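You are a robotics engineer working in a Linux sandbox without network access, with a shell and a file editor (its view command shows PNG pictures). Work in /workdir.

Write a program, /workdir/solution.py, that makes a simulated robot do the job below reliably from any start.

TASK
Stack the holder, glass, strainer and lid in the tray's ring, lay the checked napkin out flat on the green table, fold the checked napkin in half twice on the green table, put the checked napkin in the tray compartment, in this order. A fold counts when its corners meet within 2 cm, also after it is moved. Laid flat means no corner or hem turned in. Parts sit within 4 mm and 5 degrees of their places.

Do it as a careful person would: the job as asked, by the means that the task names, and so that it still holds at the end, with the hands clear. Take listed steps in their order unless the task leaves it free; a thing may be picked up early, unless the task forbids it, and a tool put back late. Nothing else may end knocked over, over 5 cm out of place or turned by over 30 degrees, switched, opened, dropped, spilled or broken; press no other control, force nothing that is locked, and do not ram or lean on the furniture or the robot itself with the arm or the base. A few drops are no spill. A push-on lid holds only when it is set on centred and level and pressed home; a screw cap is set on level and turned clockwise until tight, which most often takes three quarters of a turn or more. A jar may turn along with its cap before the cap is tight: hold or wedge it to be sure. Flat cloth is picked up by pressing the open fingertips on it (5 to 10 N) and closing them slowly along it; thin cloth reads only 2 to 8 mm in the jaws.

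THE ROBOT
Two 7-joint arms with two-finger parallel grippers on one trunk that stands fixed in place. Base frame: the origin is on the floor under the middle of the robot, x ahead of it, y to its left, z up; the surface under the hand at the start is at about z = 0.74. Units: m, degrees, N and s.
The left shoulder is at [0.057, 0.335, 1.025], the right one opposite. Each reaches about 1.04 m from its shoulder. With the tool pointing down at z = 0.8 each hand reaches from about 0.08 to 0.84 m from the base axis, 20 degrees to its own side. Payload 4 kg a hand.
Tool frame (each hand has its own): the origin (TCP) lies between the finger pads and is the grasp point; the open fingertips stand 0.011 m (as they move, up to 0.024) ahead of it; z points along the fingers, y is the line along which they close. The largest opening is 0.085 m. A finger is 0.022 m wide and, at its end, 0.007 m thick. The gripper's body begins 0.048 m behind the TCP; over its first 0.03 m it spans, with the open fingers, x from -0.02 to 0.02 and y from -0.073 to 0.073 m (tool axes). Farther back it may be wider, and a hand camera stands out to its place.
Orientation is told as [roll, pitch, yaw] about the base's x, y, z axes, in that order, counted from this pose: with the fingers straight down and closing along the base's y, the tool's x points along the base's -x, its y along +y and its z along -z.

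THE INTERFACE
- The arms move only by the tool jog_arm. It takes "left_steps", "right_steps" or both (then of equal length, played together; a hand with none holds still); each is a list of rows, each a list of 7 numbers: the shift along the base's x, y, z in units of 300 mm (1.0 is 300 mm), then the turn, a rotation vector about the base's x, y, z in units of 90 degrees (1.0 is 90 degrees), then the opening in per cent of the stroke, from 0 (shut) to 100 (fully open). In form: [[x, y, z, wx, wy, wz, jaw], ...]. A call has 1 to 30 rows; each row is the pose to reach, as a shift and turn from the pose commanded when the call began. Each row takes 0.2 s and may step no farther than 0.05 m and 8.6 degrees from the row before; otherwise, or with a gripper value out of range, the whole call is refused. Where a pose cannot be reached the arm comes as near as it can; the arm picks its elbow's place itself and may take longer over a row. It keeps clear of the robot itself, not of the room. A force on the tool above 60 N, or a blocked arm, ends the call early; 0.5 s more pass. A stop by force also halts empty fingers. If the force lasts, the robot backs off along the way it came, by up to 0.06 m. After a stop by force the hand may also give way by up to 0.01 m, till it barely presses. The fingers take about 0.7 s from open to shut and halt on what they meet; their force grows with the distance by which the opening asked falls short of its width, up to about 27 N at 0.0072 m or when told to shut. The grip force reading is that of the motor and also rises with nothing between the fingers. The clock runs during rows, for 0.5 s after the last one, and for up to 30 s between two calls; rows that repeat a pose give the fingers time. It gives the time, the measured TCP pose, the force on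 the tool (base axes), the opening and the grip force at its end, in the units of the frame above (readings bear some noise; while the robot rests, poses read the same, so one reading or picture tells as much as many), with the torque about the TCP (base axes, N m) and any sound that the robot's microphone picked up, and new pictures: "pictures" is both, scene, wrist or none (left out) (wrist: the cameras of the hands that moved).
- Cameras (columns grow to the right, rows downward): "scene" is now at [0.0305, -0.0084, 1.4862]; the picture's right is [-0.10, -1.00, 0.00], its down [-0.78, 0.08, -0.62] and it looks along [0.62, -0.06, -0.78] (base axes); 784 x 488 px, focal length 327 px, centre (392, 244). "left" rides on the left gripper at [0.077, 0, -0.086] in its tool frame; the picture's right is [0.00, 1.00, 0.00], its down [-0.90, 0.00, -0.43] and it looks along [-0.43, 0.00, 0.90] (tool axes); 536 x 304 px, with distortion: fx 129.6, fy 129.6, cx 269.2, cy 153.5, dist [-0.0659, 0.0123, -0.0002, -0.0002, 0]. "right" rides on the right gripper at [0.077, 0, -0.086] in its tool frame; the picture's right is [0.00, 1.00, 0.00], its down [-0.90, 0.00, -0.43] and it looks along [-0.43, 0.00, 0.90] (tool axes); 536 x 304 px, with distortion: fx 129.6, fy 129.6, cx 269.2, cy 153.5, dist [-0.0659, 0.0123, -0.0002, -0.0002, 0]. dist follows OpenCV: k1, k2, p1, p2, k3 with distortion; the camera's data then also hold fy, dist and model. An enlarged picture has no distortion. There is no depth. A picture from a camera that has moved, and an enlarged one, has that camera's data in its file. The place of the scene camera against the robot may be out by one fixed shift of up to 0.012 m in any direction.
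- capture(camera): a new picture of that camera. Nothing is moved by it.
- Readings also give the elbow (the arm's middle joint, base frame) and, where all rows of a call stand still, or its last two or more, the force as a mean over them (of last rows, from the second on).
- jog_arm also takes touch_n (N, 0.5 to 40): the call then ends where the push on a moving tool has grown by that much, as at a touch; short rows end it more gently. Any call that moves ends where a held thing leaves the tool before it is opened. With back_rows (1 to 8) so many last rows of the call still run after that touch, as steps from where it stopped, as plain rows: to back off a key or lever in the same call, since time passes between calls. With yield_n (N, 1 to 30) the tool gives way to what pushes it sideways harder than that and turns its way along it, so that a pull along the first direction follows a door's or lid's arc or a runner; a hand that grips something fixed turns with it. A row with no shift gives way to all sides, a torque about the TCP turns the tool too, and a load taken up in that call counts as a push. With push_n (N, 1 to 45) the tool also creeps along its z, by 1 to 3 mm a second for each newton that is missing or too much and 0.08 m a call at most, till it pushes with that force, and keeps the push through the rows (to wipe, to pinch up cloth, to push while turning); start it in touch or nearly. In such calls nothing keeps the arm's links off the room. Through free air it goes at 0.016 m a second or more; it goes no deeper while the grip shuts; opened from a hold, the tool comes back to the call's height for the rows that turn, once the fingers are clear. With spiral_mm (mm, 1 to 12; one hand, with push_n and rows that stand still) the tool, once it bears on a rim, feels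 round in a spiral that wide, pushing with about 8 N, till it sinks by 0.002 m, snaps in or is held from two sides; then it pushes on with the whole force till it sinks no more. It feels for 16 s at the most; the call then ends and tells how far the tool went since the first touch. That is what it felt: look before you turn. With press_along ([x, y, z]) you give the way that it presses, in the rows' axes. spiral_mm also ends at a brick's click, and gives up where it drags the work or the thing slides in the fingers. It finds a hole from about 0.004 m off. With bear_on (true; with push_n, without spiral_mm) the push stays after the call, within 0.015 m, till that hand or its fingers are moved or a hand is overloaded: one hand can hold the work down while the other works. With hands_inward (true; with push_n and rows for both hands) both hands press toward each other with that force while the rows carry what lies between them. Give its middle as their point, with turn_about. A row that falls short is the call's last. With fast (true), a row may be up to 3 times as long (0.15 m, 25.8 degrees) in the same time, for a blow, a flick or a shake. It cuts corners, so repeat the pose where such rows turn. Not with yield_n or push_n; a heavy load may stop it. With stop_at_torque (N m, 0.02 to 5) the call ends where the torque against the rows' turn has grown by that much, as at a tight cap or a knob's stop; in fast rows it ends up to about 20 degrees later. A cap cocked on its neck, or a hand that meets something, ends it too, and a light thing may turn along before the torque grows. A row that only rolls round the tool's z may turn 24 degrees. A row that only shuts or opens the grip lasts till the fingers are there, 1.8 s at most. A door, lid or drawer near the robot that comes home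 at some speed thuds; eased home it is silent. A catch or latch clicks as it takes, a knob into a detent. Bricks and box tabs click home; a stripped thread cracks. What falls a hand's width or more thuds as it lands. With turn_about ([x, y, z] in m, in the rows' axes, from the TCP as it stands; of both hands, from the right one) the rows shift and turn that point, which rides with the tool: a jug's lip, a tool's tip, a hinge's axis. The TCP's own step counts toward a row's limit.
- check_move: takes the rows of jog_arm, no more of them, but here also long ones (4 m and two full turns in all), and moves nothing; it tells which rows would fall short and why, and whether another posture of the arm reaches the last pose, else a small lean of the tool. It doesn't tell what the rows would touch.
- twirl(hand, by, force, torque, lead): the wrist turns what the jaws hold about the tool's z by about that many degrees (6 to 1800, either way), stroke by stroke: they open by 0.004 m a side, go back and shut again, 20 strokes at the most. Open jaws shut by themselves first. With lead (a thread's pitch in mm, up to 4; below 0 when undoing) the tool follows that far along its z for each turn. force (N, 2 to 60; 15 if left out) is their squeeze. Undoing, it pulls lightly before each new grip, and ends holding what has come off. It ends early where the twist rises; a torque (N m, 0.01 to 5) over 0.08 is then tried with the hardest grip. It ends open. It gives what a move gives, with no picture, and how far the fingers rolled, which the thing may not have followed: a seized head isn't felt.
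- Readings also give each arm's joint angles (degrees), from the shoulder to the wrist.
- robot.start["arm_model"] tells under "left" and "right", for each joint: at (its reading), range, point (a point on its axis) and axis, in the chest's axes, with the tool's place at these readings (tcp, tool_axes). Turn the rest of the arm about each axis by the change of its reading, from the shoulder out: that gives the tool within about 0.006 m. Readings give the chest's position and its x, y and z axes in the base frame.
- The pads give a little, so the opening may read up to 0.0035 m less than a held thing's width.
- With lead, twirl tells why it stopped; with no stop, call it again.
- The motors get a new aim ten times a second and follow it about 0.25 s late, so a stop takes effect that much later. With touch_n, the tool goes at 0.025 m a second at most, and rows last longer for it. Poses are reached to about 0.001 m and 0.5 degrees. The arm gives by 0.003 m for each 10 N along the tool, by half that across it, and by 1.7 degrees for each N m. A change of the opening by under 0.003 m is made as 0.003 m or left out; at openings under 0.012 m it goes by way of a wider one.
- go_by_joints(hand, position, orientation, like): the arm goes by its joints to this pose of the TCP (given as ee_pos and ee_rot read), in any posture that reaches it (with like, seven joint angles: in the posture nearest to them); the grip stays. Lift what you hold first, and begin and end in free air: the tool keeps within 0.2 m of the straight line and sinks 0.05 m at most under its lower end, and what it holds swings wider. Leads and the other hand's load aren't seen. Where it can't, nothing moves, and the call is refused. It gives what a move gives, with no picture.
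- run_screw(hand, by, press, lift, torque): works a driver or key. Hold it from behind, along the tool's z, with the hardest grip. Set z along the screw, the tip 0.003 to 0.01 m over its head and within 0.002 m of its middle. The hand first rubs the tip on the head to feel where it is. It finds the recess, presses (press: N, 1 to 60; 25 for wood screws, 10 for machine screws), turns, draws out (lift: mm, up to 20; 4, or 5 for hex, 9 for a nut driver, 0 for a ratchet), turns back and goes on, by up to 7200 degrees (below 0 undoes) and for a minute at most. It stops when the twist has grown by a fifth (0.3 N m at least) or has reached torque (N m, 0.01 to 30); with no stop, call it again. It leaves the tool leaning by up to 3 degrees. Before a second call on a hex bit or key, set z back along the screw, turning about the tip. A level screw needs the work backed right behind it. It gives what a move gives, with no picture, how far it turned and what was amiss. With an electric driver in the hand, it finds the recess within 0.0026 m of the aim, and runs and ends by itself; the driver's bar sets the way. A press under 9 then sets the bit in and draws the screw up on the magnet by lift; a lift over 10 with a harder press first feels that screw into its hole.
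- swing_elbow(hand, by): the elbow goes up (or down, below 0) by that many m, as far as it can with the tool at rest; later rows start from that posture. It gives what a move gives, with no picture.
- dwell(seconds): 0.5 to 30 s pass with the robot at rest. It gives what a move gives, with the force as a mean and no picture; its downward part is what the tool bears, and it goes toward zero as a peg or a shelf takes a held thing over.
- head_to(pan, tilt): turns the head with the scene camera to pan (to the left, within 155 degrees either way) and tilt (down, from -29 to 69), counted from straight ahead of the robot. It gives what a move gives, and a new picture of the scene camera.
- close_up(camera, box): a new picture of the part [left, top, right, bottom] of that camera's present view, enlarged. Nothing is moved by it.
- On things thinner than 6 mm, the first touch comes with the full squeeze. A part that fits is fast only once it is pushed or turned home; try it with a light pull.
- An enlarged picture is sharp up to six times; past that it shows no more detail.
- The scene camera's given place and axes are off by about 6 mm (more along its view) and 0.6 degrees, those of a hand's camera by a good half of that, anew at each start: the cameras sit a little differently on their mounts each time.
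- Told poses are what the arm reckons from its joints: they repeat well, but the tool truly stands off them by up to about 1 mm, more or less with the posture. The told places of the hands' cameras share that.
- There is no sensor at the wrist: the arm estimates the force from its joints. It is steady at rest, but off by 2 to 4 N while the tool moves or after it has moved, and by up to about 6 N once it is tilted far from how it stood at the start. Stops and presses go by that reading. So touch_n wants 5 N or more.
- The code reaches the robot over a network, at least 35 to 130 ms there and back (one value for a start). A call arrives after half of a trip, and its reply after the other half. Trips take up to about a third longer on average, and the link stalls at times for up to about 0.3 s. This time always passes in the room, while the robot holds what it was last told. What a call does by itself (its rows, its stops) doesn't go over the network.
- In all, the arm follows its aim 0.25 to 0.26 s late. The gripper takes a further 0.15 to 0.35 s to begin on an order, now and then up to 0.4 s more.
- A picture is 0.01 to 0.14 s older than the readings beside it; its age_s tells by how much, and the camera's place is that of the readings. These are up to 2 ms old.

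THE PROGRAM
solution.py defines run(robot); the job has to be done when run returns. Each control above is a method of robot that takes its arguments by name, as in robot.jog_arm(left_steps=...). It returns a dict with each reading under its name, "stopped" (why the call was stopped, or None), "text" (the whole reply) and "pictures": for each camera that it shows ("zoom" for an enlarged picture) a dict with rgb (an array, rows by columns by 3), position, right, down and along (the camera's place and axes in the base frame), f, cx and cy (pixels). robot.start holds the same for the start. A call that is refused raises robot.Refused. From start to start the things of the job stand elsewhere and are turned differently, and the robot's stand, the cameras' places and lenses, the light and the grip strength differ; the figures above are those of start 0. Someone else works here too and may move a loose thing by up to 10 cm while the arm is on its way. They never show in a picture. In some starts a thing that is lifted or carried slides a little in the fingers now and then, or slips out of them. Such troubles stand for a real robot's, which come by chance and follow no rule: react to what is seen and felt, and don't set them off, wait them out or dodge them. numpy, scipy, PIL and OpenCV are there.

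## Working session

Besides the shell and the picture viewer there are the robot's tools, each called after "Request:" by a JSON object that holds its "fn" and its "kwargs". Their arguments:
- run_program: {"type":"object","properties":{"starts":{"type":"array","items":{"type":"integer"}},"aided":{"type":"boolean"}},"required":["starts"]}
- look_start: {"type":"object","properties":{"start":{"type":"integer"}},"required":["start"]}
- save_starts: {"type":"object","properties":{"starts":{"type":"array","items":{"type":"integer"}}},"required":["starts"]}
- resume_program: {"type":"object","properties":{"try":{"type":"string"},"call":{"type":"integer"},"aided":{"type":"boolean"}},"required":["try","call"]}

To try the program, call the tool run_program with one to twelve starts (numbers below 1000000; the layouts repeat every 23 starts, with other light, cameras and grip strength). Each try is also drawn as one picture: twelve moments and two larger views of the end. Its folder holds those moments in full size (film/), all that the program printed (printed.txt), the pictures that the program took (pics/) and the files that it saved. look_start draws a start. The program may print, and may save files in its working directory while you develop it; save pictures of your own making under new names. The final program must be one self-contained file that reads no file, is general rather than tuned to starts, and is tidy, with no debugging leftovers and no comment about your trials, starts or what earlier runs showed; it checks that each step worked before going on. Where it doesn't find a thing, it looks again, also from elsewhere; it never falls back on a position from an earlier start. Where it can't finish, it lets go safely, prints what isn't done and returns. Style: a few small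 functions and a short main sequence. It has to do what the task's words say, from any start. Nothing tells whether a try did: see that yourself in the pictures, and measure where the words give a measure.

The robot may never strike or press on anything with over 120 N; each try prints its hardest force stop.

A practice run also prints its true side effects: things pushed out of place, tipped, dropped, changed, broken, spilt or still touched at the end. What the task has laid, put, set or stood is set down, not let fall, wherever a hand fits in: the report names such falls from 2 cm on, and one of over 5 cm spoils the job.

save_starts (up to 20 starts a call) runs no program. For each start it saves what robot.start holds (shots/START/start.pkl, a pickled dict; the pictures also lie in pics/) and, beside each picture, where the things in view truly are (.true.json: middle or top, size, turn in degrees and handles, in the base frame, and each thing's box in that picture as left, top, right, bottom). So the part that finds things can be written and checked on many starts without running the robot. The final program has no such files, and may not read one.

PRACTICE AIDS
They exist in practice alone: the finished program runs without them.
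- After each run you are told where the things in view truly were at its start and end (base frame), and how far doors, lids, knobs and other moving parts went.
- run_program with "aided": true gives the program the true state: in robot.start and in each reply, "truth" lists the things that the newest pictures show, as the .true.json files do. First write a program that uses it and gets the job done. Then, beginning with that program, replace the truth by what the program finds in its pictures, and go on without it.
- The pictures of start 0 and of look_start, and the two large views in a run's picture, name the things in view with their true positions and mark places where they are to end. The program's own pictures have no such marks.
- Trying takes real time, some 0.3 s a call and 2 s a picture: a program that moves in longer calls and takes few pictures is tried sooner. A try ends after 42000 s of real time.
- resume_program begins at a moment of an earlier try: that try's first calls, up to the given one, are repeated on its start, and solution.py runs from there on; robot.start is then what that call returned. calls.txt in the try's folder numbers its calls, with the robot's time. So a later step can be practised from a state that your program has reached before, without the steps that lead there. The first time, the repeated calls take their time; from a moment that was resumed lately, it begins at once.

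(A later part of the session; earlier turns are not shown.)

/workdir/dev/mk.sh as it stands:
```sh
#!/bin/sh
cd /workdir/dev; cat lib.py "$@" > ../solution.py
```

```bash
cd /workdir/src; wc -l *.py; cat mk.sh; cat core.py
```

```text
  183 core.py
   52 dbg.py
   16 dd.py
  194 fold.py
    4 lg.py
   13 n7.py
   12 n8.py
  103 napkin.py
  155 parts.py
  187 see.py
  231 stack.py
   17 t0.py
   15 t1.py
   10 t2.py
   33 t3.py
   19 t4.py
   20 t5.py
   12 t6.py
    7 t7.py
   33 t8.py
   37 x1.py
   18 x2.py
    8 x3.py
    7 x4.py
 1386 total
#!/bin/sh
cd /workdir/src; cat "$@" > ../solution.py; python3 -c "import ast;ast.parse(open('/workdir/solution.py').read())"
import cv2
import numpy as np
from scipy.optimize import least_squares
from scipy.spatial.transform import Rotation

HANDS = ("left", "right")
UP = np.array([0.0, 0.0, 1.0])
TABLE = 0.74
STROKE = 0.085
SHOULDER = {"left": np.array([0.057, 0.335, 1.025]), "right": np.array([0.057, -0.335, 1.025])}
FINGERS_DOWN = np.diag([-1.0, 1.0, -1.0])


class Trouble(Exception):
    """A step did not work out."""


# ---------------------------------------------------------------- geometry

def norm(v):
    return np.linalg.norm(v, axis=-1)


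def unit(v):
    v = np.asarray(v, float)
    return v / (norm(v)[..., None] + 1e-12)


def level(v):
    return np.asarray(v, float) * [1, 1, 0]


def heading(v):
    return np.degrees(np.arctan2(v[1], v[0]))


def towards(degrees):
    return np.array([np.cos(np.radians(degrees)), np.sin(np.radians(degrees)), 0.0])


def turn(axis, degrees):
    return Rotation.from_rotvec(unit(axis) * np.radians(degrees)).as_matrix()


def angle(a, b):
    return np.degrees(np.arccos(np.clip(unit(a) @ unit(b), -1, 1)))


def tool(yaw, pitch=0.0):
    """Tool axes: fingers down, turned by yaw, leaning to the camera's side by pitch."""
    return turn(UP, yaw) @ FINGERS_DOWN @ turn([0, 1, 0], pitch)


def bearing(hand, point):
    return heading(point - SHOULDER[hand])


def wrap(degrees):
    return (degrees + 180) % 360 - 180


def align(a, b):
    """The smallest turn that takes direction a to direction b."""
    return turn(np.cross(a, b), angle(a, b))


def yaw_of(axes):
    return heading(-(align(axes[:, 2], -UP) @ axes)[:, 0])


def twist(hand, position, axes):
    """About how far the last joint stands from the middle of its range."""
    return wrap(bearing(hand, position) - 180 - yaw_of(axes))


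def stretch(hand, position, axes):
    """Distance from shoulder to wrist."""
    return norm(position - 0.3095 * axes[:, 2] - SHOULDER[hand])


def reachable(hand, position, axes):
    return 0.255 < stretch(hand, position, axes) < 0.712 and abs(twist(hand, position, axes)) < 150


def fingertips(width):
    """How far the fingertips stand ahead of the TCP at this opening."""
    return 0.0245 - 0.0135 * (width / STROKE) ** 2.2


# ---------------------------------------------------------------- arms

class Arms:
    """Moves the hands along straight lines and keeps the newest readings."""

    def __init__(self, robot):
        self.robot = robot
        self.state = robot.start
        self.jaw = {h: min(100.0, 100 * self.width(h) / STROKE) for h in HANDS}

    def pose(self, hand):
        axes = Rotation.from_euler("xyz", self.state[hand + "_ee_rot"], degrees=True).as_matrix()
        return np.array(self.state[hand + "_ee_pos"], float), axes @ FINGERS_DOWN

    def width(self, hand):
        return self.state[hand + "_gripper_width"]

    def wait(self, seconds):
        self.state = self.robot.dwell(seconds=seconds)

    def rows(self, paths, step, swing):
        """Cuts paths of (position, axes, jaw) into rows; None keeps a value."""
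        now = {h: (*self.pose(h), self.jaw[h]) for h in paths}
        rows = {h: [] for h in paths}
        for points in zip(*paths.values()):
            goal = {h: [old if new is None else new for old, new in zip(now[h], (*p, None, None, None))]
                    for h, p in zip(paths, points)}
            spin = {h: Rotation.from_matrix(goal[h][1] @ now[h][1].T).as_rotvec() for h in paths}
            need = max(max(norm(goal[h][0] - now[h][0]) / step, np.degrees(norm(spin[h])) / swing) for h in paths)
            count = max(1, int(np.ceil(need - 1e-6)))
            for h in paths:
                (p, axes, jaw), (p1, _, jaw1) = now[h], goal[h]
                rows[h] += [(p + t * (p1 - p), Rotation.from_rotvec(t * spin[h]).as_matrix() @ axes, jaw + t * (jaw1 - jaw))
                            for t in np.arange(1, count + 1) / count]
            now = goal
        return rows

    def go(self, paths, step=0.045, swing=8.0, **options):
        """Plays the paths of one or both hands together; tells why it stopped early, if it did."""
        rows = self.rows(paths, step, swing)
        while any(rows.values()):
            steps = {}
            for h in rows:
                p0, axes0 = self.pose(h)
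                steps[h] = np.array([[*(p - p0) / 0.3, *Rotation.from_matrix(axes @ axes0.T).as_rotvec() / (np.pi / 2),
                                      np.clip(jaw, 0, 100)] for p, axes, jaw in rows[h][:30]])
            count = min(int(np.cumprod(norm(s[:, 3:6]) < 1.75).sum()) for s in steps.values())
            self.state = self.robot.jog_arm(**{h + "_steps": s[:count].tolist() for h, s in steps.items()}, **options)
            for h in rows:
                self.jaw[h] = rows[h][count - 1][2]
                rows[h] = rows[h][count:]
            if self.state["stopped"]:
                return self.state["stopped"]
        return None

    def move(self, hand, position=None, axes=None, jaw=None, **options):
        return self.go({hand: [(position, axes, jaw)]}, **options)

    def arrived(self, hand, position, axes):
        p, now = self.pose(hand)
        return norm(p - position) < 0.005 and Rotation.from_matrix(axes @ now.T).magnitude() < 0.05

    def route(self, hand, position, axes, jaw):
        """A straight path that turns the hand the way round that its last joint allows."""
        p0, axes0 = self.pose(hand)
        joint = self.state[hand + "_joint angles"][6] * (1 if hand == "left" else -1)
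        twist0 = joint + wrap(twist(hand, p0, axes0) - joint)
        spin = wrap(bearing(hand, position) - bearing(hand, p0)) - twist(hand, position, axes) + twist0
        lean0, lean1 = (Rotation.from_matrix(align(-UP, a[:, 2])).as_rotvec() for a in (axes0, axes))
        count = int(max(norm(position - p0) / 0.044, (abs(spin) + np.degrees(norm(lean1 - lean0))) / 7.9)) + 1
        return [(p0 + t * (position - p0),
                 Rotation.from_rotvec(lean0 + t * (lean1 - lean0)).as_matrix() @ tool(yaw_of(axes0) + t * spin), jaw)
                for t in np.arange(1, count + 1) / count]

    def travel(self, goals, jaw=None):
        """Takes hands through free air to their (position, axes)."""
        paths = {h: self.route(h, *goal, jaw) for h, goal in goals.items()}
        count = max(map(len, paths.values()))
        self.go({h: path + path[-1:] * (count - len(path)) for h, path in paths.items()})
        for hand, (position, axes) in goals.items():
            if not self.arrived(hand, position, axes):
                self.go({hand: self.route(hand, position, axes, jaw)})
            if not self.arrived(hand, position, axes):
                self.change_posture(hand, position, axes)

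    def change_posture(self, hand, position, axes):
        side = 1 if hand == "left" else -1
        like = [-side * bearing(hand, position), 35, 0, 80, 0, 65, side * twist(hand, position, axes)]
        orientation = Rotation.from_matrix(axes @ FINGERS_DOWN).as_euler("xyz", degrees=True)
        try:
            self.state = self.robot.go_by_joints(hand=hand, position=position.tolist(),
                                                 orientation=orientation.tolist(), like=[float(q) for q in like])
        except self.robot.Refused:
            raise Trouble(f"the {hand} hand cannot get where it is needed") from None
```

```bash
cd /workdir/src; cat napkin.py fold.py; cat dbg.py x3.py
```

```text
# ---------------------------------------------------------------- seeing the napkin

SIDE = 0.314
CHECK = 0.0291


def leftward(way):
    return np.cross(UP, way)


class Napkin:
    """The napkin's outline, with its corners in the order near left, near right, far right, far left."""

    def __init__(self, view, outline):
        self.view, self.outline = view, outline
        self.area = cv2.contourArea(np.float32(outline[:, :2]))
        hull = outline[cv2.convexHull(np.float32(outline[:, :2]), returnPoints=False)[:, 0]]
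        quads = [widest_quad(hull, start) for start in range(0, 90, 15)]
        corners = max(quads, key=lambda quad: cv2.contourArea(np.float32(quad[:, :2])))
        self.centre = corners.mean(0)
        canon = np.array([towards(135 + 90 * k) for k in range(4)])
        orders = [np.roll(corners, k, 0) for k in range(4)]
        self.corners = max(orders, key=lambda c: (unit(c - self.centre) * canon).sum() - 8 * max(0, 0.24 - norm(c[1] - c[2])))
        self.sides = norm(np.roll(self.corners, -1, 0) - self.corners)

    def inset(self, k, depth=0.02):
        return inset(self.corners, k, depth)

    def span(self, point, way):
        """Where the line through point along way enters and leaves the cloth."""
        near = self.outline[np.abs((self.outline - point) @ leftward(way)) < 0.012]
        along = (near - point) @ way
        middle = (along.min() + along.max()) / 2
        return point + way * np.median(along[along < middle]), point + way * np.median(along[along >= middle])

    def ruler(self, k):
        """Points along the side from corner k, and how much cloth lies before each, counted in checks."""
        a, b = self.corners[k], self.corners[(k + 1) % 4]
        way, t = unit(b - a), np.arange(0, norm(b - a), 0.001)
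        points = a + t[:, None] * way
        band = points[:, None] + np.arange(0.01, 0.01 + CHECK, 0.002)[:, None] * leftward(way)
        stripes = redness(self.view.sample(self.view.project(band))).mean(1)
        wave = (stripes - stripes.mean()) * np.exp(-2j * np.pi * t / CHECK) * np.clip(np.minimum(t, t[-1] - t) / 0.008, 0, 1)
        window = np.exp(-0.5 * (np.arange(-60, 61) / 20) ** 2)
        return points, t / CHECK + np.unwrap(np.angle(np.convolve(wave, window, "same"))) / (2 * np.pi)

    def middle_mark(self, k):
        """Where between two stripes the middle of this side and of the opposite one falls."""
        marks = [sign * self.ruler(side)[1][[0, -1]].mean() for sign, side in ((1, k), (-1, (k + 2) % 4))]
        return np.angle(np.exp(2j * np.pi * np.array(marks)).sum()) / (2 * np.pi)

    def halfway(self, k, mark):
        """The point near the middle of the side from corner k where the checks show this mark."""
        points, checks = self.ruler(k)
        return points[np.abs(checks - mark - np.round(checks[[0, -1]].mean() - mark)).argmin()]

    def sharpness(self, k):
        """How far corner k stands out from the hems beside it."""
        near = self.outline[np.abs(norm(self.outline - self.corners[k]) - 0.014) < 0.002]
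        out = unit(self.corners[k] - self.inset(k))
        sides = (near - self.corners[k]) @ leftward(out) > 0
        return np.mean([(self.corners[k] - near[sides == side].mean(0)) @ out for side in (True, False)])


def inset(corners, k, depth=0.02):
    return corners[k] + depth * (unit(corners[(k + 1) % 4] - corners[k]) + unit(corners[k - 1] - corners[k]))


def widest_quad(hull, start):
    """Four points of the hull, anticlockwise, that enclose as much as any near them."""
    quad = np.array([hull[(hull @ towards(start + 90 * k)).argmax()] for k in range(4)])
    for k in list(range(4)) * 3:
        quad[k] = hull[(hull @ leftward(quad[k - 1] - quad[(k + 1) % 4])).argmax()]
    return quad


def spot_napkin(view, z=TABLE + 0.001):
    """The patch of red checks, if all of it is in view."""
    colour = view.image
    red = redness(colour)
    cloth = cv2.morphologyEx(np.uint8((red > 0.17) & (blueness(colour) > -0.14)), cv2.MORPH_OPEN, np.ones((5, 5)))
    checks = np.uint8((red > 0.75) & (cloth > 0))
    count, labels = cv2.connectedComponents(cloth)
    votes = np.bincount(labels[checks > 0], minlength=count)
    if votes.max() < 150:
        return None
    patch = np.uint8(labels == votes.argmax())
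    pixels = max(cv2.findContours(patch, cv2.RETR_EXTERNAL, cv2.CHAIN_APPROX_NONE)[0], key=len)[:, 0]
    outline = view.onto(pixels, z)
    bare = cv2.distanceTransform(1 - checks, cv2.DIST_L2, 3)[patch > 0].max() * norm(outline[0] - view.position) / view.f
    if pixels.min() < 2 or (pixels.max(0) > np.array(patch.shape[::-1]) - 3).any() or bare > 0.05:
        return None
    return Napkin(view, outline)


def table_front(view, tray):
    """The x of the table's near edge to the right of the tray."""
    grid = plan_grid(0.002, TABLE, (0.15, tray[1] - 0.5), (tray[0], tray[1] - 0.15))
    green = np.abs(redness(view.sample(view.project(grid)))) < 0.12
    solid = cv2.erode(np.uint8(green), np.ones((9, 1)), anchor=(0, 0)).mean(1) > 0.6
    return grid[solid.argmax(), 0, 0]


# ---------------------------------------------------------------- handling the napkin

TIP = fingertips(0)
HOVER = 0.92
ONE_LAYER = ((42, 42, 34, 26, 26), (18, 0))
TWO_LAYERS = ((50, 50, 42, 34, 26, 26), (18, 0))


def within_reach(hand, tip, axes, hinge=None):
    """These axes, leaning away from the shoulder as far as it takes to get the fingertips to tip."""
    hinge = -leftward(level(tip - SHOULDER[hand])) if hinge is None else hinge
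    for lean in range(0, 56):
        leaning = turn(hinge, lean) @ axes
        if stretch(hand, tip - TIP * leaning[:, 2], leaning) < 0.703:
            return leaning
    return axes


def touching(point, axes, jaw, height):
    """The pose that has the fingertips' lowest edge at this height over point."""
    width = jaw / 100 * STROKE
    edge = fingertips(width) * axes[:, 2] - 0.011 * np.clip(axes[2, 0] / 0.04, -1, 1) * axes[:, 0]
    edge -= 0.007 * np.clip(axes[2, 1] / 0.1, -1, 1) * axes[:, 1]
    return level(point) + UP * height - edge, axes, jaw


def abreast(way, pitches):
    """Axes for two hands that stand side by side along way and close across it."""
    return {h: tool(heading(way) - 180, pitch) for h, pitch in zip(HANDS, pitches)}


class Folder:
    """Spreads, folds and puts away the napkin with both hands."""

    def __init__(self, arms, eyes, tray):
        self.arms, self.eyes, self.tray = arms, eyes, tray
        self.front = table_front(eyes.look("scene"), tray)
        self.left = min(on_tray(tray, TRAY_SIZE * [i, j, 0] / 2)[1] for i in (-1, 1) for j in (-1, 1))
        self.middle = np.array([self.front + 0.21, self.left - 0.21, TABLE])

    def tips(self, hand):
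        position, axes = self.arms.pose(hand)
        return position + TIP * axes[:, 2]

    def aloft(self, hand, point, axes, height=HOVER):
        tip = level(point) + UP * height
        axes = within_reach(hand, tip, axes)
        return tip - TIP * axes[:, 2], axes

    def stand_back(self):
        """Takes both hands up and out of the scene camera's way."""
        arms = self.arms
        arms.go({h: [self.aloft(h, self.tips(h), arms.pose(h)[1])] for h in HANDS if self.tips(h)[2] < HOVER - 0.01})
        parked = {"left": (np.array([self.front + 0.1, max(0.1, self.left + 0.1), 0.96]), tool(-255)),
                  "right": (np.array([self.front + 0.12, self.left - 0.42, 0.96]), tool(-255))}
        if not all(arms.arrived(h, *parked[h]) for h in HANDS):
            arms.travel(parked)

    def look(self, tag=''):
        self.stand_back()
        for half in (0.22, 0.34):
            view = self.eyes.look("scene", self.middle, half)
            napkin = spot_napkin(view)
            if napkin:
                seen(tag, napkin, self)
                return napkin
        raise Trouble("the napkin is not to be seen")

    def press_on(self, holds, jaw, force):
        """Sets the fingertips on the cloth; gives the options that keep them pressed there."""
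        arms = self.arms
        arms.travel({h: self.aloft(h, *hold) for h, hold in holds.items()}, jaw=jaw)
        arms.go({h: [touching(*hold, jaw, 0.785)] for h, hold in holds.items()})
        offset = max(arms.state[h + "_force"][2] for h in holds)
        arms.go({h: [touching(*hold, jaw, TABLE + 0.004)] for h, hold in holds.items()}, step=0.021)
        return dict(push_n=force + max(0.0, offset), press_along=[0, 0, -1])

    def drag(self, starts, ends):
        """Presses two points of the cloth with shut fingertips and slides them over the table."""
        arms = self.arms
        way = towards(np.clip(heading(starts[1] - starts[0]), -115, -65))
        close = min(norm(starts[1] - starts[0]), norm(ends[1] - ends[0])) < 0.22
        holds = {}
        for (h, axes), a, b in zip(abreast(way, (18, -12) if close else (6, -6)).items(), starts, ends):
            holds[h] = a, within_reach(h, max(a, b, key=lambda p: norm(p - SHOULDER[h])) + 0.04 * UP, axes)
        pressing = self.press_on(holds, 0, 6)
        arms.go({h: [()] * 3 for h in HANDS}, **pressing)
        arms.go({h: [(arms.pose(h)[0] + level(b - a),)] for h, a, b in zip(HANDS, starts, ends)}, step=0.015, **pressing)
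        for h in holds: show(arms, h, 'dragged')

    def spread(self):
        """Pulls the napkin out into a square beside the tray."""
        square = np.array([[0, 0, 0], [0, -SIDE, 0], [SIDE, -SIDE, 0], [SIDE, 0, 0]]) + [self.front + 0.025, self.left - 0.04, TABLE]
        square += [[0, 0.002, 0], [0, -0.002, 0], [0.015, -0.002, 0], [0.015, 0.002, 0]]
        napkin = self.look('start')
        for attempt, pair in enumerate([(0, 1), (3, 2)]):
            if attempt:
                self.drag([napkin.inset(k, 0.045) for k in pair], [napkin.inset(k, 0.07) for k in pair])
                napkin = self.look('in')
            self.drag([napkin.inset(k) for k in pair], [inset(square, k) for k in pair])
            napkin = self.look('out')
        return napkin

    def pinch(self, holds, stages, force, toward=np.zeros(3)):
        """Gathers a ridge of cloth between the fingers of each hand, closing them in stages."""
        arms = self.arms
        pressing = self.press_on(holds, stages[0][0], force)
        for stage in stages:
            paths = {}
            for h, (_, axes) in holds.items():
                tip = arms.pose(h)[0] + axes[:, 2] * fingertips(arms.jaw[h] / 100 * STROKE)
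                paths[h] = [(tip + toward * (arms.jaw[h] - jaw) / 200 * STROKE - axes[:, 2] * fingertips(jaw / 100 * STROKE) + 0.001 * level(axes[:, 0]) * (k % 2 == 0 and jaw > 0),
                             axes, jaw) for k, jaw in enumerate(stage)]
            arms.go(paths, **pressing)
        for h in holds: show(arms, h, 'pinched'); wrist(self,h)

    def swing(self, stations, spread=0.0):
        """Carries the held edge through stations of (middle, height, heading, rolls of the hands)."""
        tips = {h: self.tips(h) for h in HANDS}
        line = level(tips["right"] - tips["left"])
        paths = {}
        for side, h in zip((-1, 1), HANDS):
            paths[h] = []
            for middle, height, way, rolls in stations:
                axes = turn(towards(way), -rolls[side > 0]) @ tool(way - 180, self.pitch[h])
                paths[h].append(self.aloft(h, middle + side * towards(way) * (norm(line) + spread) / 2, axes, TABLE + height))
        self.arms.go(paths, step=0.035)
        for h, path in paths.items():
            if not self.arms.arrived(h,*path[-1]): print('   SHORT',path[-1][0]); show(self.arms, h, 'swung')

    def let_go(self, way):
        arms = self.arms
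        arms.go({h: [(arms.pose(h)[0] + 0.001 * k * (way + UP), None, jaw) for k, jaw in enumerate((15, 30, 30, 30), 1)]
                 + [(arms.pose(h)[0] + 0.015 * way + 0.04 * UP,)] for h in HANDS})

    def take_across(self, ends, insets, pitches, stages, force):
        """Pinches both ends of a fold line and lifts them until the two halves hang."""
        way = unit(ends[1] - ends[0])
        points = ends[0] + insets[0] * way, ends[1] - insets[1] * way
        holds = {h: (p, within_reach(h, p + 0.04 * UP, axes, -leftward(way)))
                 for (h, axes), p in zip(abreast(way, pitches).items(), points)}
        self.pitch = dict(zip(HANDS, pitches))
        self.pinch(holds, stages, force)
        c=peek(self,'pinched'); print('   along',[(np.round((c-self.tips(h))@leftward(way)*1000)).tolist() for h in HANDS],'aim',[round((self.tips(h)-p)@leftward(way)*1000,1) for h,p in zip(HANDS,points)])
        middle = (self.tips("left") + self.tips("right")) / 2
        self.swing([(middle, height, heading(way), (0, 0)) for height in (0.03, 0.175)], spread=0.003)
        peek(self,'hang')
        return middle, heading(way)

    def first_fold(self, napkin):
        mark, self.mark = napkin.middle_mark(1), napkin.middle_mark(0)
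        left, right = napkin.halfway(3, -mark), napkin.halfway(1, mark)
        print('halfway',left-napkin.corners[[0,3]].mean(0),right-napkin.corners[[1,2]].mean(0),mark,self.mark)
        middle, way = self.take_across(napkin.span(left, unit(right - left)), (0.005, 0.005), (12, -12), ONE_LAYER, 8)
        end, ahead = np.array([self.front + 0.03 + SIDE / 2, self.left - 0.055, TABLE]), towards(90)
        start = end - 0.19 * ahead
        self.swing([((middle + start) / 2, 0.175, way / 2, (20, 5)), (start, 0.175, 0, (35, 10))]
                   + [(end - back * ahead, height, 0, (roll, 10)) for back, height, roll in ((0.155, 0.14, 35), (0.08, 0.08, 30), (0, 0.012, 20))])
        self.let_go(ahead)
        return self.look('fold1')

    def second_fold(self, napkin):
        crease = unit(napkin.corners[3] - napkin.corners[0])
        ends = napkin.span(napkin.halfway(1, self.mark), -leftward(crease)); print('ends',ends,crease)
        middle, way = self.take_across(ends, (-0.002, 0.0035), (14, -12), TWO_LAYERS, 8)
        end, ahead = np.array([max(0.47, self.front + 0.07), middle[1], TABLE]), towards(180)
        self.swing([(end - back * ahead, height, -90, (-r, -r)) for back, height, r in ((0.19, 0.175, 0), (0.155, 0.14, 5), (0.08, 0.08, 15), (0, 0.014, 25))])
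        self.let_go(ahead)
        return self.look('fold2')

    def put_away(self, napkin):
        way = unit(napkin.corners[1] - napkin.corners[0])
        inward = leftward(way)
        crease = napkin.span(napkin.centre, inward)[0]
        ends = napkin.span(crease + 0.03 * inward, way)
        points = ends[0] + 0.012 * way - 0.025 * inward, ends[1] - 0.008 * way - 0.025 * inward
        self.pitch = dict(zip(HANDS, (16, -10)))
        holds = {h: (p, axes) for (h, axes), p in zip(abreast(way, (16, -10)).items(), points)}
        self.pinch(holds, ((50, 50, 42, 34, 26, 26), (18, 9, 0)), 8, inward)
        peek(self,'pinched')
        middle = (self.tips("left") + self.tips("right")) / 2
        ahead = -towards(self.tray[2])
        end = on_tray(self.tray, np.array([-0.052 - 0.07, 0, 0]))
        course = self.tray[2] - 90
        self.swing([(middle, 0.03, heading(way), (0, 0)), (middle + 0.08 * inward, 0.2, heading(way), (0, 0))])
        peek(self,'hang')
        self.swing([(end - 0.13 * ahead, 0.2, course, (0, 0)), (end - 0.165 * ahead, 0.18, course, (0, 0))])
        self.swing([(end - back * ahead, height, course, (-r, -r)) for back, height, r in ((0.145, 0.14, 5), (0.075, 0.085, 12), (0, 0.02, 20))])
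        self.let_go(ahead)
        self.stand_back()
        self.middle = self.middle + [0, 0.2, 0]
        peek(self,'end')
import pickle, time
def truth(r): return {t['name']:t for t in r.get('truth',[])}
def show(a,h,tag=''):
    l=a.state; print(f"{tag} t={l['time_s']} {h} p={l[h+'_ee_pos']} r={l[h+'_ee_rot']} F={l[h+'_force']} w={l[h+'_gripper_width']} g={l[h+'_gripper_force']} {l['stopped'] or ''}")
    for x in l['text'].split('\n'):
        if 'reach' in x or 'sound' in x: print('   !',x[:200])
def pack(pic):
    d={k:v for k,v in pic.items() if k!='rgb'}; d['png']=cv2.imencode('.png',pic['rgb'])[1]; return d
np.set_printoptions(precision=4,suppress=True,linewidth=170)
NAMES={'holder':'glass holder','glass':'tea glass','strainer':'tea strainer','lid':'strainer lid'}
LOG={'pics':[],'notes':[]}; TRUTH={}
def spy(robot):
    orig=robot.close_up
    class R:
        def __getattr__(s,k): return getattr(robot,k)
        def close_up(s,**kw):
            r=orig(**kw); d=pack(r['pictures']['zoom']); d.update(cam=kw['camera'],box=kw['box'],truth=truth(r)); LOG['pics'].append(d); TRUTH.update(truth(r)); return r
    TRUTH.update(truth(robot.start)); LOG['truth0']=dict(TRUTH); LOG['start']={k:pack(v) for k,v in robot.start['pictures'].items()}
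    return R()
def note(tag,part,st,ref=None):
    t=TRUTH.get(NAMES[part.shape.name]); a=st.arms
    LOG['notes'].append(dict(tag=tag,name=part.shape.name,n=len(LOG['pics']),foot=part.foot,axis=part.axis,truth=t,pose=a.pose('left'),ref=ref)); LOG['fix']=st.eyes.fix; LOG['green']=st.eyes.green
    print(f"{a.state['time_s']} {tag} {part.shape.name} mid {part.middle} tilt {angle(part.axis,UP):.1f} score {part.score:.2f}",'' if part.handle is None else 'handle %.0f'%heading(part.handle),'' if ref is None else f'off {(part.foot-ref)*1000}','| true',t and (t['centre'],t['tilt'],t['yaw']))
def dump(): pickle.dump(LOG,open('log.pkl','wb'))
def seen(tag,n,f):
    t=TRUTH.get('checked napkin'); c=np.array(t['own_corners']); LOG['fix']=f.eyes.fix; LOG['green']=f.eyes.green
    LOG['notes'].append(dict(tag=tag,name='napkin',n=len(LOG['pics']),corners=n.corners,truth=t))
    e=[(q-c[norm(c-q).argmin()])[:2]*1000 for q in n.corners]
    print(f"{f.arms.state['time_s']} {tag} true {c.tolist()} sides {np.round(norm(c-np.roll(c,-1,0))*1000)} diag {np.round(norm(c[:2]-c[2:])*1000)} top {t['top_z']} open {t['lies_open']}\n      seen sides {np.round(n.sides*1000)} area {n.area/SIDE**2:.3f} err {np.round(e).astype(int).tolist()} checks {[round(float(np.ptp(n.ruler(k)[1])),2) for k in range(4)]} sharp {[round(float(n.sharpness(k))*1000,1) for k in range(4)]}")
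def peek(f,tag):
    v=f.eyes.look('scene',f.middle+[0,0.05,0.04],0.25); t=TRUTH.get('checked napkin'); c=np.array(t['own_corners'])
    LOG['notes'].append(dict(tag=tag,name='napkin',n=len(LOG['pics']),corners=None,truth=t))
    print(f"{f.arms.state['time_s']} {tag} true {c.tolist()} sides {np.round(norm(c-np.roll(c,-1,0))*1000)} diag {np.round(norm(c[:2]-c[2:])*1000)} top {t['top_z']} open {t['lies_open']}")
    return c
def resume(robot,run):
    import glob
    o=pickle.load(open(glob.glob(f'/workdir/runs/{run}*/log.pkl')[0],'rb')); robot=spy(robot)
    st=dict(robot.dwell(seconds=0.5)); st['pictures']={c:robot.capture(camera=c)['pictures'][c] for c in ('scene','left')}
    robot.start=st; arms=Arms(robot); eyes=Eyes(robot,arms); eyes.fix=o['fix']; eyes.green=o['green']
    LOG.update(fix=o['fix'],green=o['green']); LOG['tray']=tray=o.get('tray',np.array([0.63,0.0448,0.1852]))
    return robot,arms,eyes,tray
def watch(arms,tray):
    st=Sighting(Shape('s',132,[(34,0),(34,132)],[(1,1)]),on_tray(tray,np.array([0.11,0,0.006])),UP); rows=arms.rows; arms.near=1
    def spied(paths,step,swing):
        r=rows(paths,step,swing)
        for h in r:
            g=min(st.gap(hand_points(p,a,j/100*STROKE)) for p,a,j in r[h])
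            if g<0.04: print(f'   NEAR stack {h} {g:.3f} t={arms.state["time_s"]}')
        return r
    arms.rows=spied
def wrist(f,h):
    f.eyes.robot.close_up(camera=h,box=[200,130,340,230]); LOG['notes'].append(dict(tag='w'+h,name='wrist',n=len(LOG['pics'])))
def run(robot):
    t0=time.time(); robot=spy(robot); arms=Arms(robot); eyes=Eyes(robot,arms)
    try:
        tray,ring=survey(arms,eyes); LOG['tray']=tray; watch(arms,tray)
        f=Folder(arms,eyes,tray)
        n=f.spread(); n=f.first_fold(n); n=f.second_fold(n); f.put_away(n)
    except Trouble as e: print('TROUBLE',e)
    finally: dump(); print('real',time.time()-t0)
```

```bash
cd /workdir/src; cat see.py parts.py
```

```text
# ---------------------------------------------------------------- cameras

class View:
    """A picture with its camera. Colours are scaled so that the table reads (1, 1, 1)."""

    def __init__(self, picture, green, fix=np.zeros(6)):
        self.image = cv2.GaussianBlur((picture["rgb"].astype(np.float32) + 3) / np.float32(green), (0, 0), 0.7)
        self.told = np.array(picture["position"]), np.array([picture[k] for k in ("right", "down", "along")]).T
        self.f, self.middle = picture["f"], np.array([picture["cx"], picture["cy"]])
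        self.correct(fix)

    def correct(self, fix):
        """Applies the error of the camera's mount: a shift and a turn in its own axes."""
        position, axes = self.told
        self.position = position + axes @ fix[:3]
        self.axes = axes @ Rotation.from_rotvec(fix[3:]).as_matrix()

    def project(self, points):
        q = (points - self.position) @ self.axes
        return self.middle + self.f * q[..., :2] / np.maximum(q[..., 2:], 1e-3)

    def onto(self, pixels, z):
        q = (pixels - self.middle) / self.f
        rays = q @ self.axes[:, :2].T + self.axes[:, 2]
        return self.position + rays * (z - self.position[2]) / rays[..., 2:]

    def sample(self, pixels, image=None):
        """Colours at these pixels; NaN outside the picture."""
        image = self.image if image is None else image
        flat = np.float32(pixels).reshape(-1, 2)
        grid = np.resize(flat, (len(flat) // 1024 + 1, 1024, 2))
        values = cv2.remap(image, grid, None, cv2.INTER_LINEAR, borderValue=(np.nan,) * 4)
        return values.reshape(-1, *image.shape[2:])[:len(flat)].reshape(pixels.shape[:-1] + image.shape[2:])

    def across(self, points, tangents):
        """Pixels of points on a line, and the line's normals in the picture."""
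        pixels = self.project(points)
        along = unit(self.project(points + 1e-4 * tangents) - pixels)
        return pixels, np.stack([-along[..., 1], along[..., 0]], -1)


class Eyes:
    """Takes enlarged pictures with the scene camera and the left hand's camera."""

    def __init__(self, robot, arms):
        self.robot, self.arms = robot, arms
        self.raw = robot.start["pictures"]
        self.pose0 = arms.pose("left")
        self.green = dict.fromkeys(("scene", "left"), table_green(self.raw["scene"]))
        self.fix = dict.fromkeys(("scene", "left"), np.zeros(6))

    def picture(self, camera, point=None, half=None):
        """The whole view, or the part that shows half (m) to every side of point."""
        raw = self.raw[camera]
        size = np.array(raw["rgb"].shape[1::-1])
        middle, span = size / 2, size / 2
        if point is not None:
            if camera == "left":
                (p0, axes0), (p, axes) = self.pose0, self.arms.pose("left")
                point = p0 + axes0 @ axes.T @ (point - p)
            view = View(raw, (1, 1, 1), self.fix[camera])
            span = span * min(1, half * view.f / ((point - view.position) @ view.axes[:, 2]) / span[1])
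            middle = np.clip(view.project(point), span, size - span)
        box = [int(round(v)) for v in (*(middle - span), *(middle + span))]
        return self.robot.close_up(camera=camera, box=box)["pictures"]["zoom"]

    def look(self, camera, point=None, half=None):
        return View(self.picture(camera, point, half), self.green[camera], self.fix[camera])

    def both(self, point):
        return [self.look("scene", point, 0.1), self.look("left", point, 0.075)]


def redness(colour):
    return np.log(colour[..., 0] / colour[..., 1])


def blueness(colour):
    return np.log(colour[..., 2] / colour[..., 1])


def table_green(picture):
    """The commonest colour at table height in front of the robot."""
    view = View(picture, (1, 1, 1))
    colours = view.sample(view.project(plan_grid(0.01))).reshape(-1, 3)
    colours = colours[(colours[:, 1] > 45) & (redness(colours) < 0.05) & (blueness(colours) < -0.05)]
    if len(colours) < 300:
        raise Trouble("the green table is not in view")
    return np.median(colours, 0)


def plan_grid(cell, z=TABLE, low=(0.25, -0.8), high=(1.05, 0.8)):
    x, y = np.meshgrid(np.arange(low[0], high[0], cell), np.arange(low[1], high[1], cell), indexing="ij")
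    return np.stack([x, y, np.full_like(x, z)], -1)


def peak(profiles, offsets):
    """Where each profile is highest, between its samples, and how high."""
    profiles = np.nan_to_num(profiles)
    best = profiles[:, 1:-1].argmax(1) + 1
    a, b, c = (profiles[np.arange(len(best)), best + k] for k in (-1, 0, 1))
    shift = np.clip(0.5 * (a - c) / np.minimum(a - 2 * b + c, -1e-9), -1, 1)
    return offsets[best] + shift * (offsets[1] - offsets[0]), b


# ---------------------------------------------------------------- the tray

TRAY_SIZE = np.array([0.336, 0.236, 0.02])


def spot_tray(view):
    """Rough (x, y, yaw) of a wooden rectangle with green all round it."""
    cell = 0.005
    grid = plan_grid(cell, TABLE + 0.01)
    red = np.nan_to_num(redness(view.sample(view.project(grid))), nan=0.3)
    wood, green = np.float32(np.abs(red - 0.52) < 0.15), np.float32(np.abs(red) < 0.15)
    offsets = plan_grid(cell, 0, (-0.25, -0.25), (0.251, 0.251))
    best = 0, None
    for yaw in range(-90, 90, 3):
        out = (np.abs(offsets @ turn(UP, yaw)) - TRAY_SIZE / 2)[..., :2].max(-1)
        inside, around = np.float32((out < -0.005) & (out > -0.05)), np.float32((out > 0.008) & (out < 0.025))
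        score = cv2.filter2D(wood, -1, inside / inside.sum()) * cv2.filter2D(green, -1, around / around.sum())
        if score.max() > best[0]:
            best = score.max(), np.array([*grid.reshape(-1, 3)[score.argmax(), :2], yaw])
    return best[1] if best[0] > 0.45 else None


def tray_outline(tray, view):
    """Points on the tray's outline as seen from this camera, in the tray's frame, with their outward directions."""
    eye = (view.position - [tray[0], tray[1], TABLE]) @ turn(UP, tray[2])
    points, outward = [], []
    for out in np.array([[1.0, 0, 0], [0, 1, 0], [-1, 0, 0], [0, -1, 0]]):
        side = np.cross(UP, out)
        reach, half = abs(out @ TRAY_SIZE) / 2, abs(side @ TRAY_SIZE) / 2 - 0.015
        height = 0 if eye @ out > reach else TRAY_SIZE[2]
        points += [out * reach + side * t + UP * height for t in np.linspace(-half, half, 40)]
        outward += [out] * 40
    return np.array(points), np.array(outward)


def on_tray(tray, points):
    return points @ turn(UP, tray[2]).T + [tray[0], tray[1], TABLE]


def tray_edges(tray, view, reach):
    """Finds the step from wood to green within reach of the expected outline."""
    points, outward = tray_outline(tray, view)
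    pixels, normals = view.across(on_tray(tray, points), np.cross(UP, outward) @ turn(UP, tray[2]).T)
    span = max(4.0, reach * view.f / norm(on_tray(tray, points) - view.position).mean())
    offsets = np.arange(-span, span, 0.5)
    colour = view.sample(pixels[:, None] + normals[:, None] * offsets[:, None])
    beyond = view.sample(pixels[:, None] + normals[:, None] * (offsets[:, None] + 4))
    fall = -np.gradient(colour[..., 0] - colour[..., 1], axis=1) * (np.abs(redness(beyond)) < 0.17)
    offset, strength = peak(fall, offsets)
    good = strength > 0.02
    return points[good], (pixels + normals * offset[:, None])[good], normals[good]


def fit_tray(views, calibrate=False):
    """Fits the tray to the views of each camera and, if asked, the errors of the cameras' mounts with it."""
    spread = {"scene": [0.012] * 3 + [0.012] * 3, "left": [0.004] * 3 + [0.006] * 3}
    cameras = list(views) if calibrate else []
    every = [view for group in views.values() for view in group]
    guesses = [spot_tray(view) for view in every]
    if any(guess is None for guess in guesses):
        return None
    x = np.concatenate([guesses[-1], np.zeros(6 * len(cameras))])

    def misfit(x, edges):
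        prior = []
        for camera, fix in zip(cameras, x[3:].reshape(-1, 6)):
            prior += list(fix / spread[camera])
            for view in views[camera]:
                view.correct(fix)
        return np.concatenate([((view.project(on_tray(x, points)) - pixels) * normals).sum(1)
                               for view, (points, pixels, normals) in zip(every, edges)] + [prior])

    for reach in (0.018, 0.006, 0.003, 0.003):
        edges = [tray_edges(guess, view, reach) for guess, view in zip(guesses, every)]
        if min(len(e[0]) for e in edges) < 50:
            return None
        x = least_squares(misfit, x, args=(edges,), loss="soft_l1", x_scale="jac").x
        errors = np.abs(misfit(x, edges))
        guesses = [x] * len(every)
    return (x[:3], dict(zip(cameras, x[3:].reshape(-1, 6)))) if np.median(errors) < 0.6 else None


# ---------------------------------------------------------------- the round parts

class Shape:
    """A round part. Circles are (radius, height over its foot) in mm.

    rims show all round from above, belts only on the camera's side, and wall is the straight side between two circles.
    """

    def __init__(self, name, height, hull, rims, belts=(), wall=None, **facts):
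        self.name, self.height, self.hull = name, height / 1000, np.array(hull) / 1000
        self.radius = self.hull[:, 0].max()
        self.__dict__.update(facts)
        marks = [(r, h, a, 0, 0) for r, h in rims for a in np.arange(0, 360, 10)]
        marks += [(r, h, a, 0, 1) for r, h in belts for a in np.arange(-70, 71, 10)]
        if wall:
            marks += [(r, h, a, 1, 2) for r, h in np.linspace(*wall, 7) for a in (-88, 88)]
        r, h, a, upright, self.kind = np.array(marks, float).T
        cos, sin = np.cos(np.radians(a)), np.sin(np.radians(a))
        self.marks = np.float32([r * cos / 1000, r * sin / 1000, h / 1000, np.ones_like(r)]).T
        self.tangents = np.float32([-sin * (1 - upright), cos * (1 - upright), upright, 0 * r]).T

    def lowest(self, axes):
        """Height of the lowest point over the middle of the foot, for these axes."""
        slant = np.sqrt(np.maximum(0, 1 - axes[..., 2:] ** 2))
        return (self.hull[:, 1] * axes[..., 2:] - self.hull[:, 0] * slant).min(-1)


RING = Shape("ring", 6, [(38, 0), (38, 6)], [(33.5, 6), (38, 6)], seat=0.0)
HOLDER = Shape("holder", 48, [(32.5, 0), (31.5, 48)], [(31.3, 47.5), (29, 47.5)], [(32.3, 0.5), (32.3, 3), (31.3, 10)],
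               [(31.3, 13), (31.3, 44)], width=0.063, grip=0.035, depth=0.013, seat=0.0, cue=0.045)
GLASS = Shape("glass", 85, [(25, 0), (30.5, 85)], [(30.4, 84.5), (30.2, 78), (29.3, 63.5), (29, 58.5)],
              wall=[(26, 10), (30, 76)], width=0.061, grip=0.080, depth=0.014, seat=0.005, cue=0.07)
STRAINER = Shape("strainer", 62, [(19, 0), (32.5, 51), (29.5, 62)], [(29.5, 62), (25.3, 62)], [(32.5, 51)],
                 width=0.065, grip=0.051, depth=0.005, seat=0.040, cue=0.035)
LID = Shape("lid", 29, [(23, 0), (29, 8), (8, 29)], [(29.3, 8), (8, 27)], [(8, 15)],
            width=0.016, grip=0.024, depth=0.006, seat=0.096, cue=0.012)
PARTS = (HOLDER, GLASS, STRAINER, LID)


def edge_field(view, near, blur):
    """Which way the edges run at each pixel, as a doubled angle, smoothed by blur (m) at the distance of near."""
    scale = view.f / norm(near - view.position)
    image = cv2.GaussianBlur(np.log(view.image), (0, 0), max(0.3, 0.0003 * scale))
    gx, gy = (cv2.Sobel(image, -1, *d) * np.float32(scale / 8000) for d in ((1, 0), (0, 1)))
    xx, yy, xy = (gx * gx).sum(2), (gy * gy).sum(2), (gx * gy).sum(2)
    field = np.dstack([yy - xx, -2 * xy]) / ((xx + yy + 0.004) ** 0.8)[..., None]
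    return cv2.GaussianBlur(field, (0, 0), blur * scale)


def agreement(shape, views, fields, feet, axes):
    """How well the shape's edges match the pictures, for many poses at once."""
    total = 0
    for view, field in zip(views, fields):
        foot, axis = np.float32((feet - view.position) @ view.axes), np.float32(axes @ view.axes)
        aside = (foot * axis).sum(1, keepdims=True) * axis - foot
        frame = np.stack([unit(aside), np.cross(axis, unit(aside)), axis, foot], 1).astype(np.float32)
        p, t = shape.marks @ frame, shape.tangents @ frame
        flat = p[..., :2] / p[..., 2:]
        tx, ty = t[..., 0] - flat[..., 0] * t[..., 2], t[..., 1] - flat[..., 1] * t[..., 2]
        found = np.nan_to_num(view.sample(view.middle + view.f * flat, field))
        match = (found[..., 0] * (tx * tx - ty * ty) + found[..., 1] * 2 * tx * ty) / (tx * tx + ty * ty + 1e-9)
        shown = (shape.kind == 0) | (norm(aside).mean() > shape.radius + 0.015)
        total = total + match[:, shown].mean(1)
    return total / len(views)


def refine(shape, views, feet, axes, shift=np.eye(3), swivel=np.eye(3)):
    """The best pose near the given ones, as (foot, axis, agreement). Rows of shift and swivel span its freedom."""
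    random = np.random.default_rng(0)
    middle = shape.height * 0.75
    for blur, keep, rounds in ((0.002, 150, 3), (0.001, 40, 4), (0.0005, 12, 5)):
        fields = [edge_field(view, feet.mean(0), blur) for view in views]
        for k in range(rounds):
            score = np.concatenate([agreement(shape, views, fields, feet[i:i + 2000], axes[i:i + 2000])
                                    for i in range(0, len(feet), 2000)])
            best = np.argsort(-score)[:keep]
            result = feet[best[0]], axes[best[0]], score[best[0]]
            parents = np.resize(best, 900)
            stride = blur * 0.7 ** k * (np.arange(900) >= len(best))[:, None]
            centres = feet[parents] + middle * axes[parents] + stride * random.normal(size=(900, len(shift))) @ shift
            spin = stride / shape.radius * random.normal(size=(900, len(swivel))) @ swivel
            axes = unit(axes[parents] + np.cross(spin, axes[parents]))
            feet = centres - middle * axes
    return result


def resting_poses(shape, view, pixel, reach, tilts=(0, 10, 20, 30, 40, 88)):
    """Poses in which the part rests on the table or the board with its telling colour near this pixel."""
    axes = np.array([turn(towards(way), tilt) @ UP for tilt in tilts
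                     for way in np.linspace(0, 360, max(1, int(40 * np.sin(np.radians(tilt)))), endpoint=False)])
    heights, axes = np.append(TABLE - shape.lowest(axes), TABLE + 0.012), np.vstack([axes, UP])
    feet = view.onto(pixel, (heights + shape.cue * axes[:, 2])[:, None]) - shape.cue * axes
    shifts = plan_grid(0.003, 0, (-reach, -reach), (reach, reach)).reshape(-1, 3)
    shifts = shifts[norm(shifts) <= reach]
    return (feet[:, None] + shifts).reshape(-1, 3), np.repeat(axes, len(shifts), 0)


def poses_near(shape, foot, axis, shift, swivel, count=6000):
    """Poses scattered about one. Rows of shift (m) and swivel (rad) give the scatter."""
    random = np.random.default_rng(1)
    axes = unit(axis + np.cross(random.normal(size=(count, len(swivel))) @ swivel, axis))
    middle = shape.height * 0.75
    return foot + middle * (axis - axes) + random.normal(size=(count, len(shift))) @ shift, axes


HANDLE = np.array([(34, 46), (42, 53), (49, 55), (56, 46), (55, 38), (46, 20), (34, 19)]) / 1000


def handle_points(foot, axis, way):
    line = np.vstack([np.linspace(a, b, 4, endpoint=False) for a, b in zip(HANDLE, HANDLE[1:])])
    return foot + line @ np.array([way, axis])


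def handle_way(views, foot, axis):
    """The direction in which the holder's handle stands off."""
    ways = np.array([align(UP, axis) @ towards(a) for a in range(0, 360, 3)])
    points = np.array([handle_points(foot, axis, way) for way in ways])
    score = 0
    for view in views:
        pixels, normals = view.across(points, unit(np.gradient(points, axis=1)))
        found = np.nan_to_num(view.sample(pixels, edge_field(view, foot, 0.002)))
        nx, ny = normals[..., 0], normals[..., 1]
        score = score + (found[..., 0] * (ny * ny - nx * nx) - found[..., 1] * 2 * nx * ny).mean(1)
    return ways[score.argmax()]


class Sighting:
    """A part where it was seen."""

    def __init__(self, shape, foot, axis, score=1.0, handle=None):
        self.shape, self.foot, self.axis, self.score, self.handle = shape, foot, axis, score, handle
        self.top = foot + axis * shape.height
        self.middle = foot + axis * shape.height / 2

    def handle_gap(self, points):
        if self.handle is None:
            return 1.0
        return norm(points[:, None] - handle_points(self.foot, self.axis, self.handle)[::2]).min() - 0.003

    def gap(self, points):
        """Distance from the nearest of these points to the part."""
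        along = (points - self.middle) @ self.axis
        aside = norm(points - self.middle - along[:, None] * self.axis) - self.shape.radius
        return min(np.maximum(np.abs(along) - self.shape.height / 2, aside).min(), self.handle_gap(points))


def sight(shape, views, feet, axes, *freedom):
    foot, axis, score = refine(shape, views, feet, axes, *freedom)
    return Sighting(shape, foot, axis, score, handle_way(views, foot, axis) if shape is HOLDER else None)


def sight_again(seen, views, shift=0.004, swivel=0.2):
    return sight(seen.shape, views, *poses_near(seen.shape, seen.foot, seen.axis, shift * np.eye(3), swivel * np.eye(3)))
```

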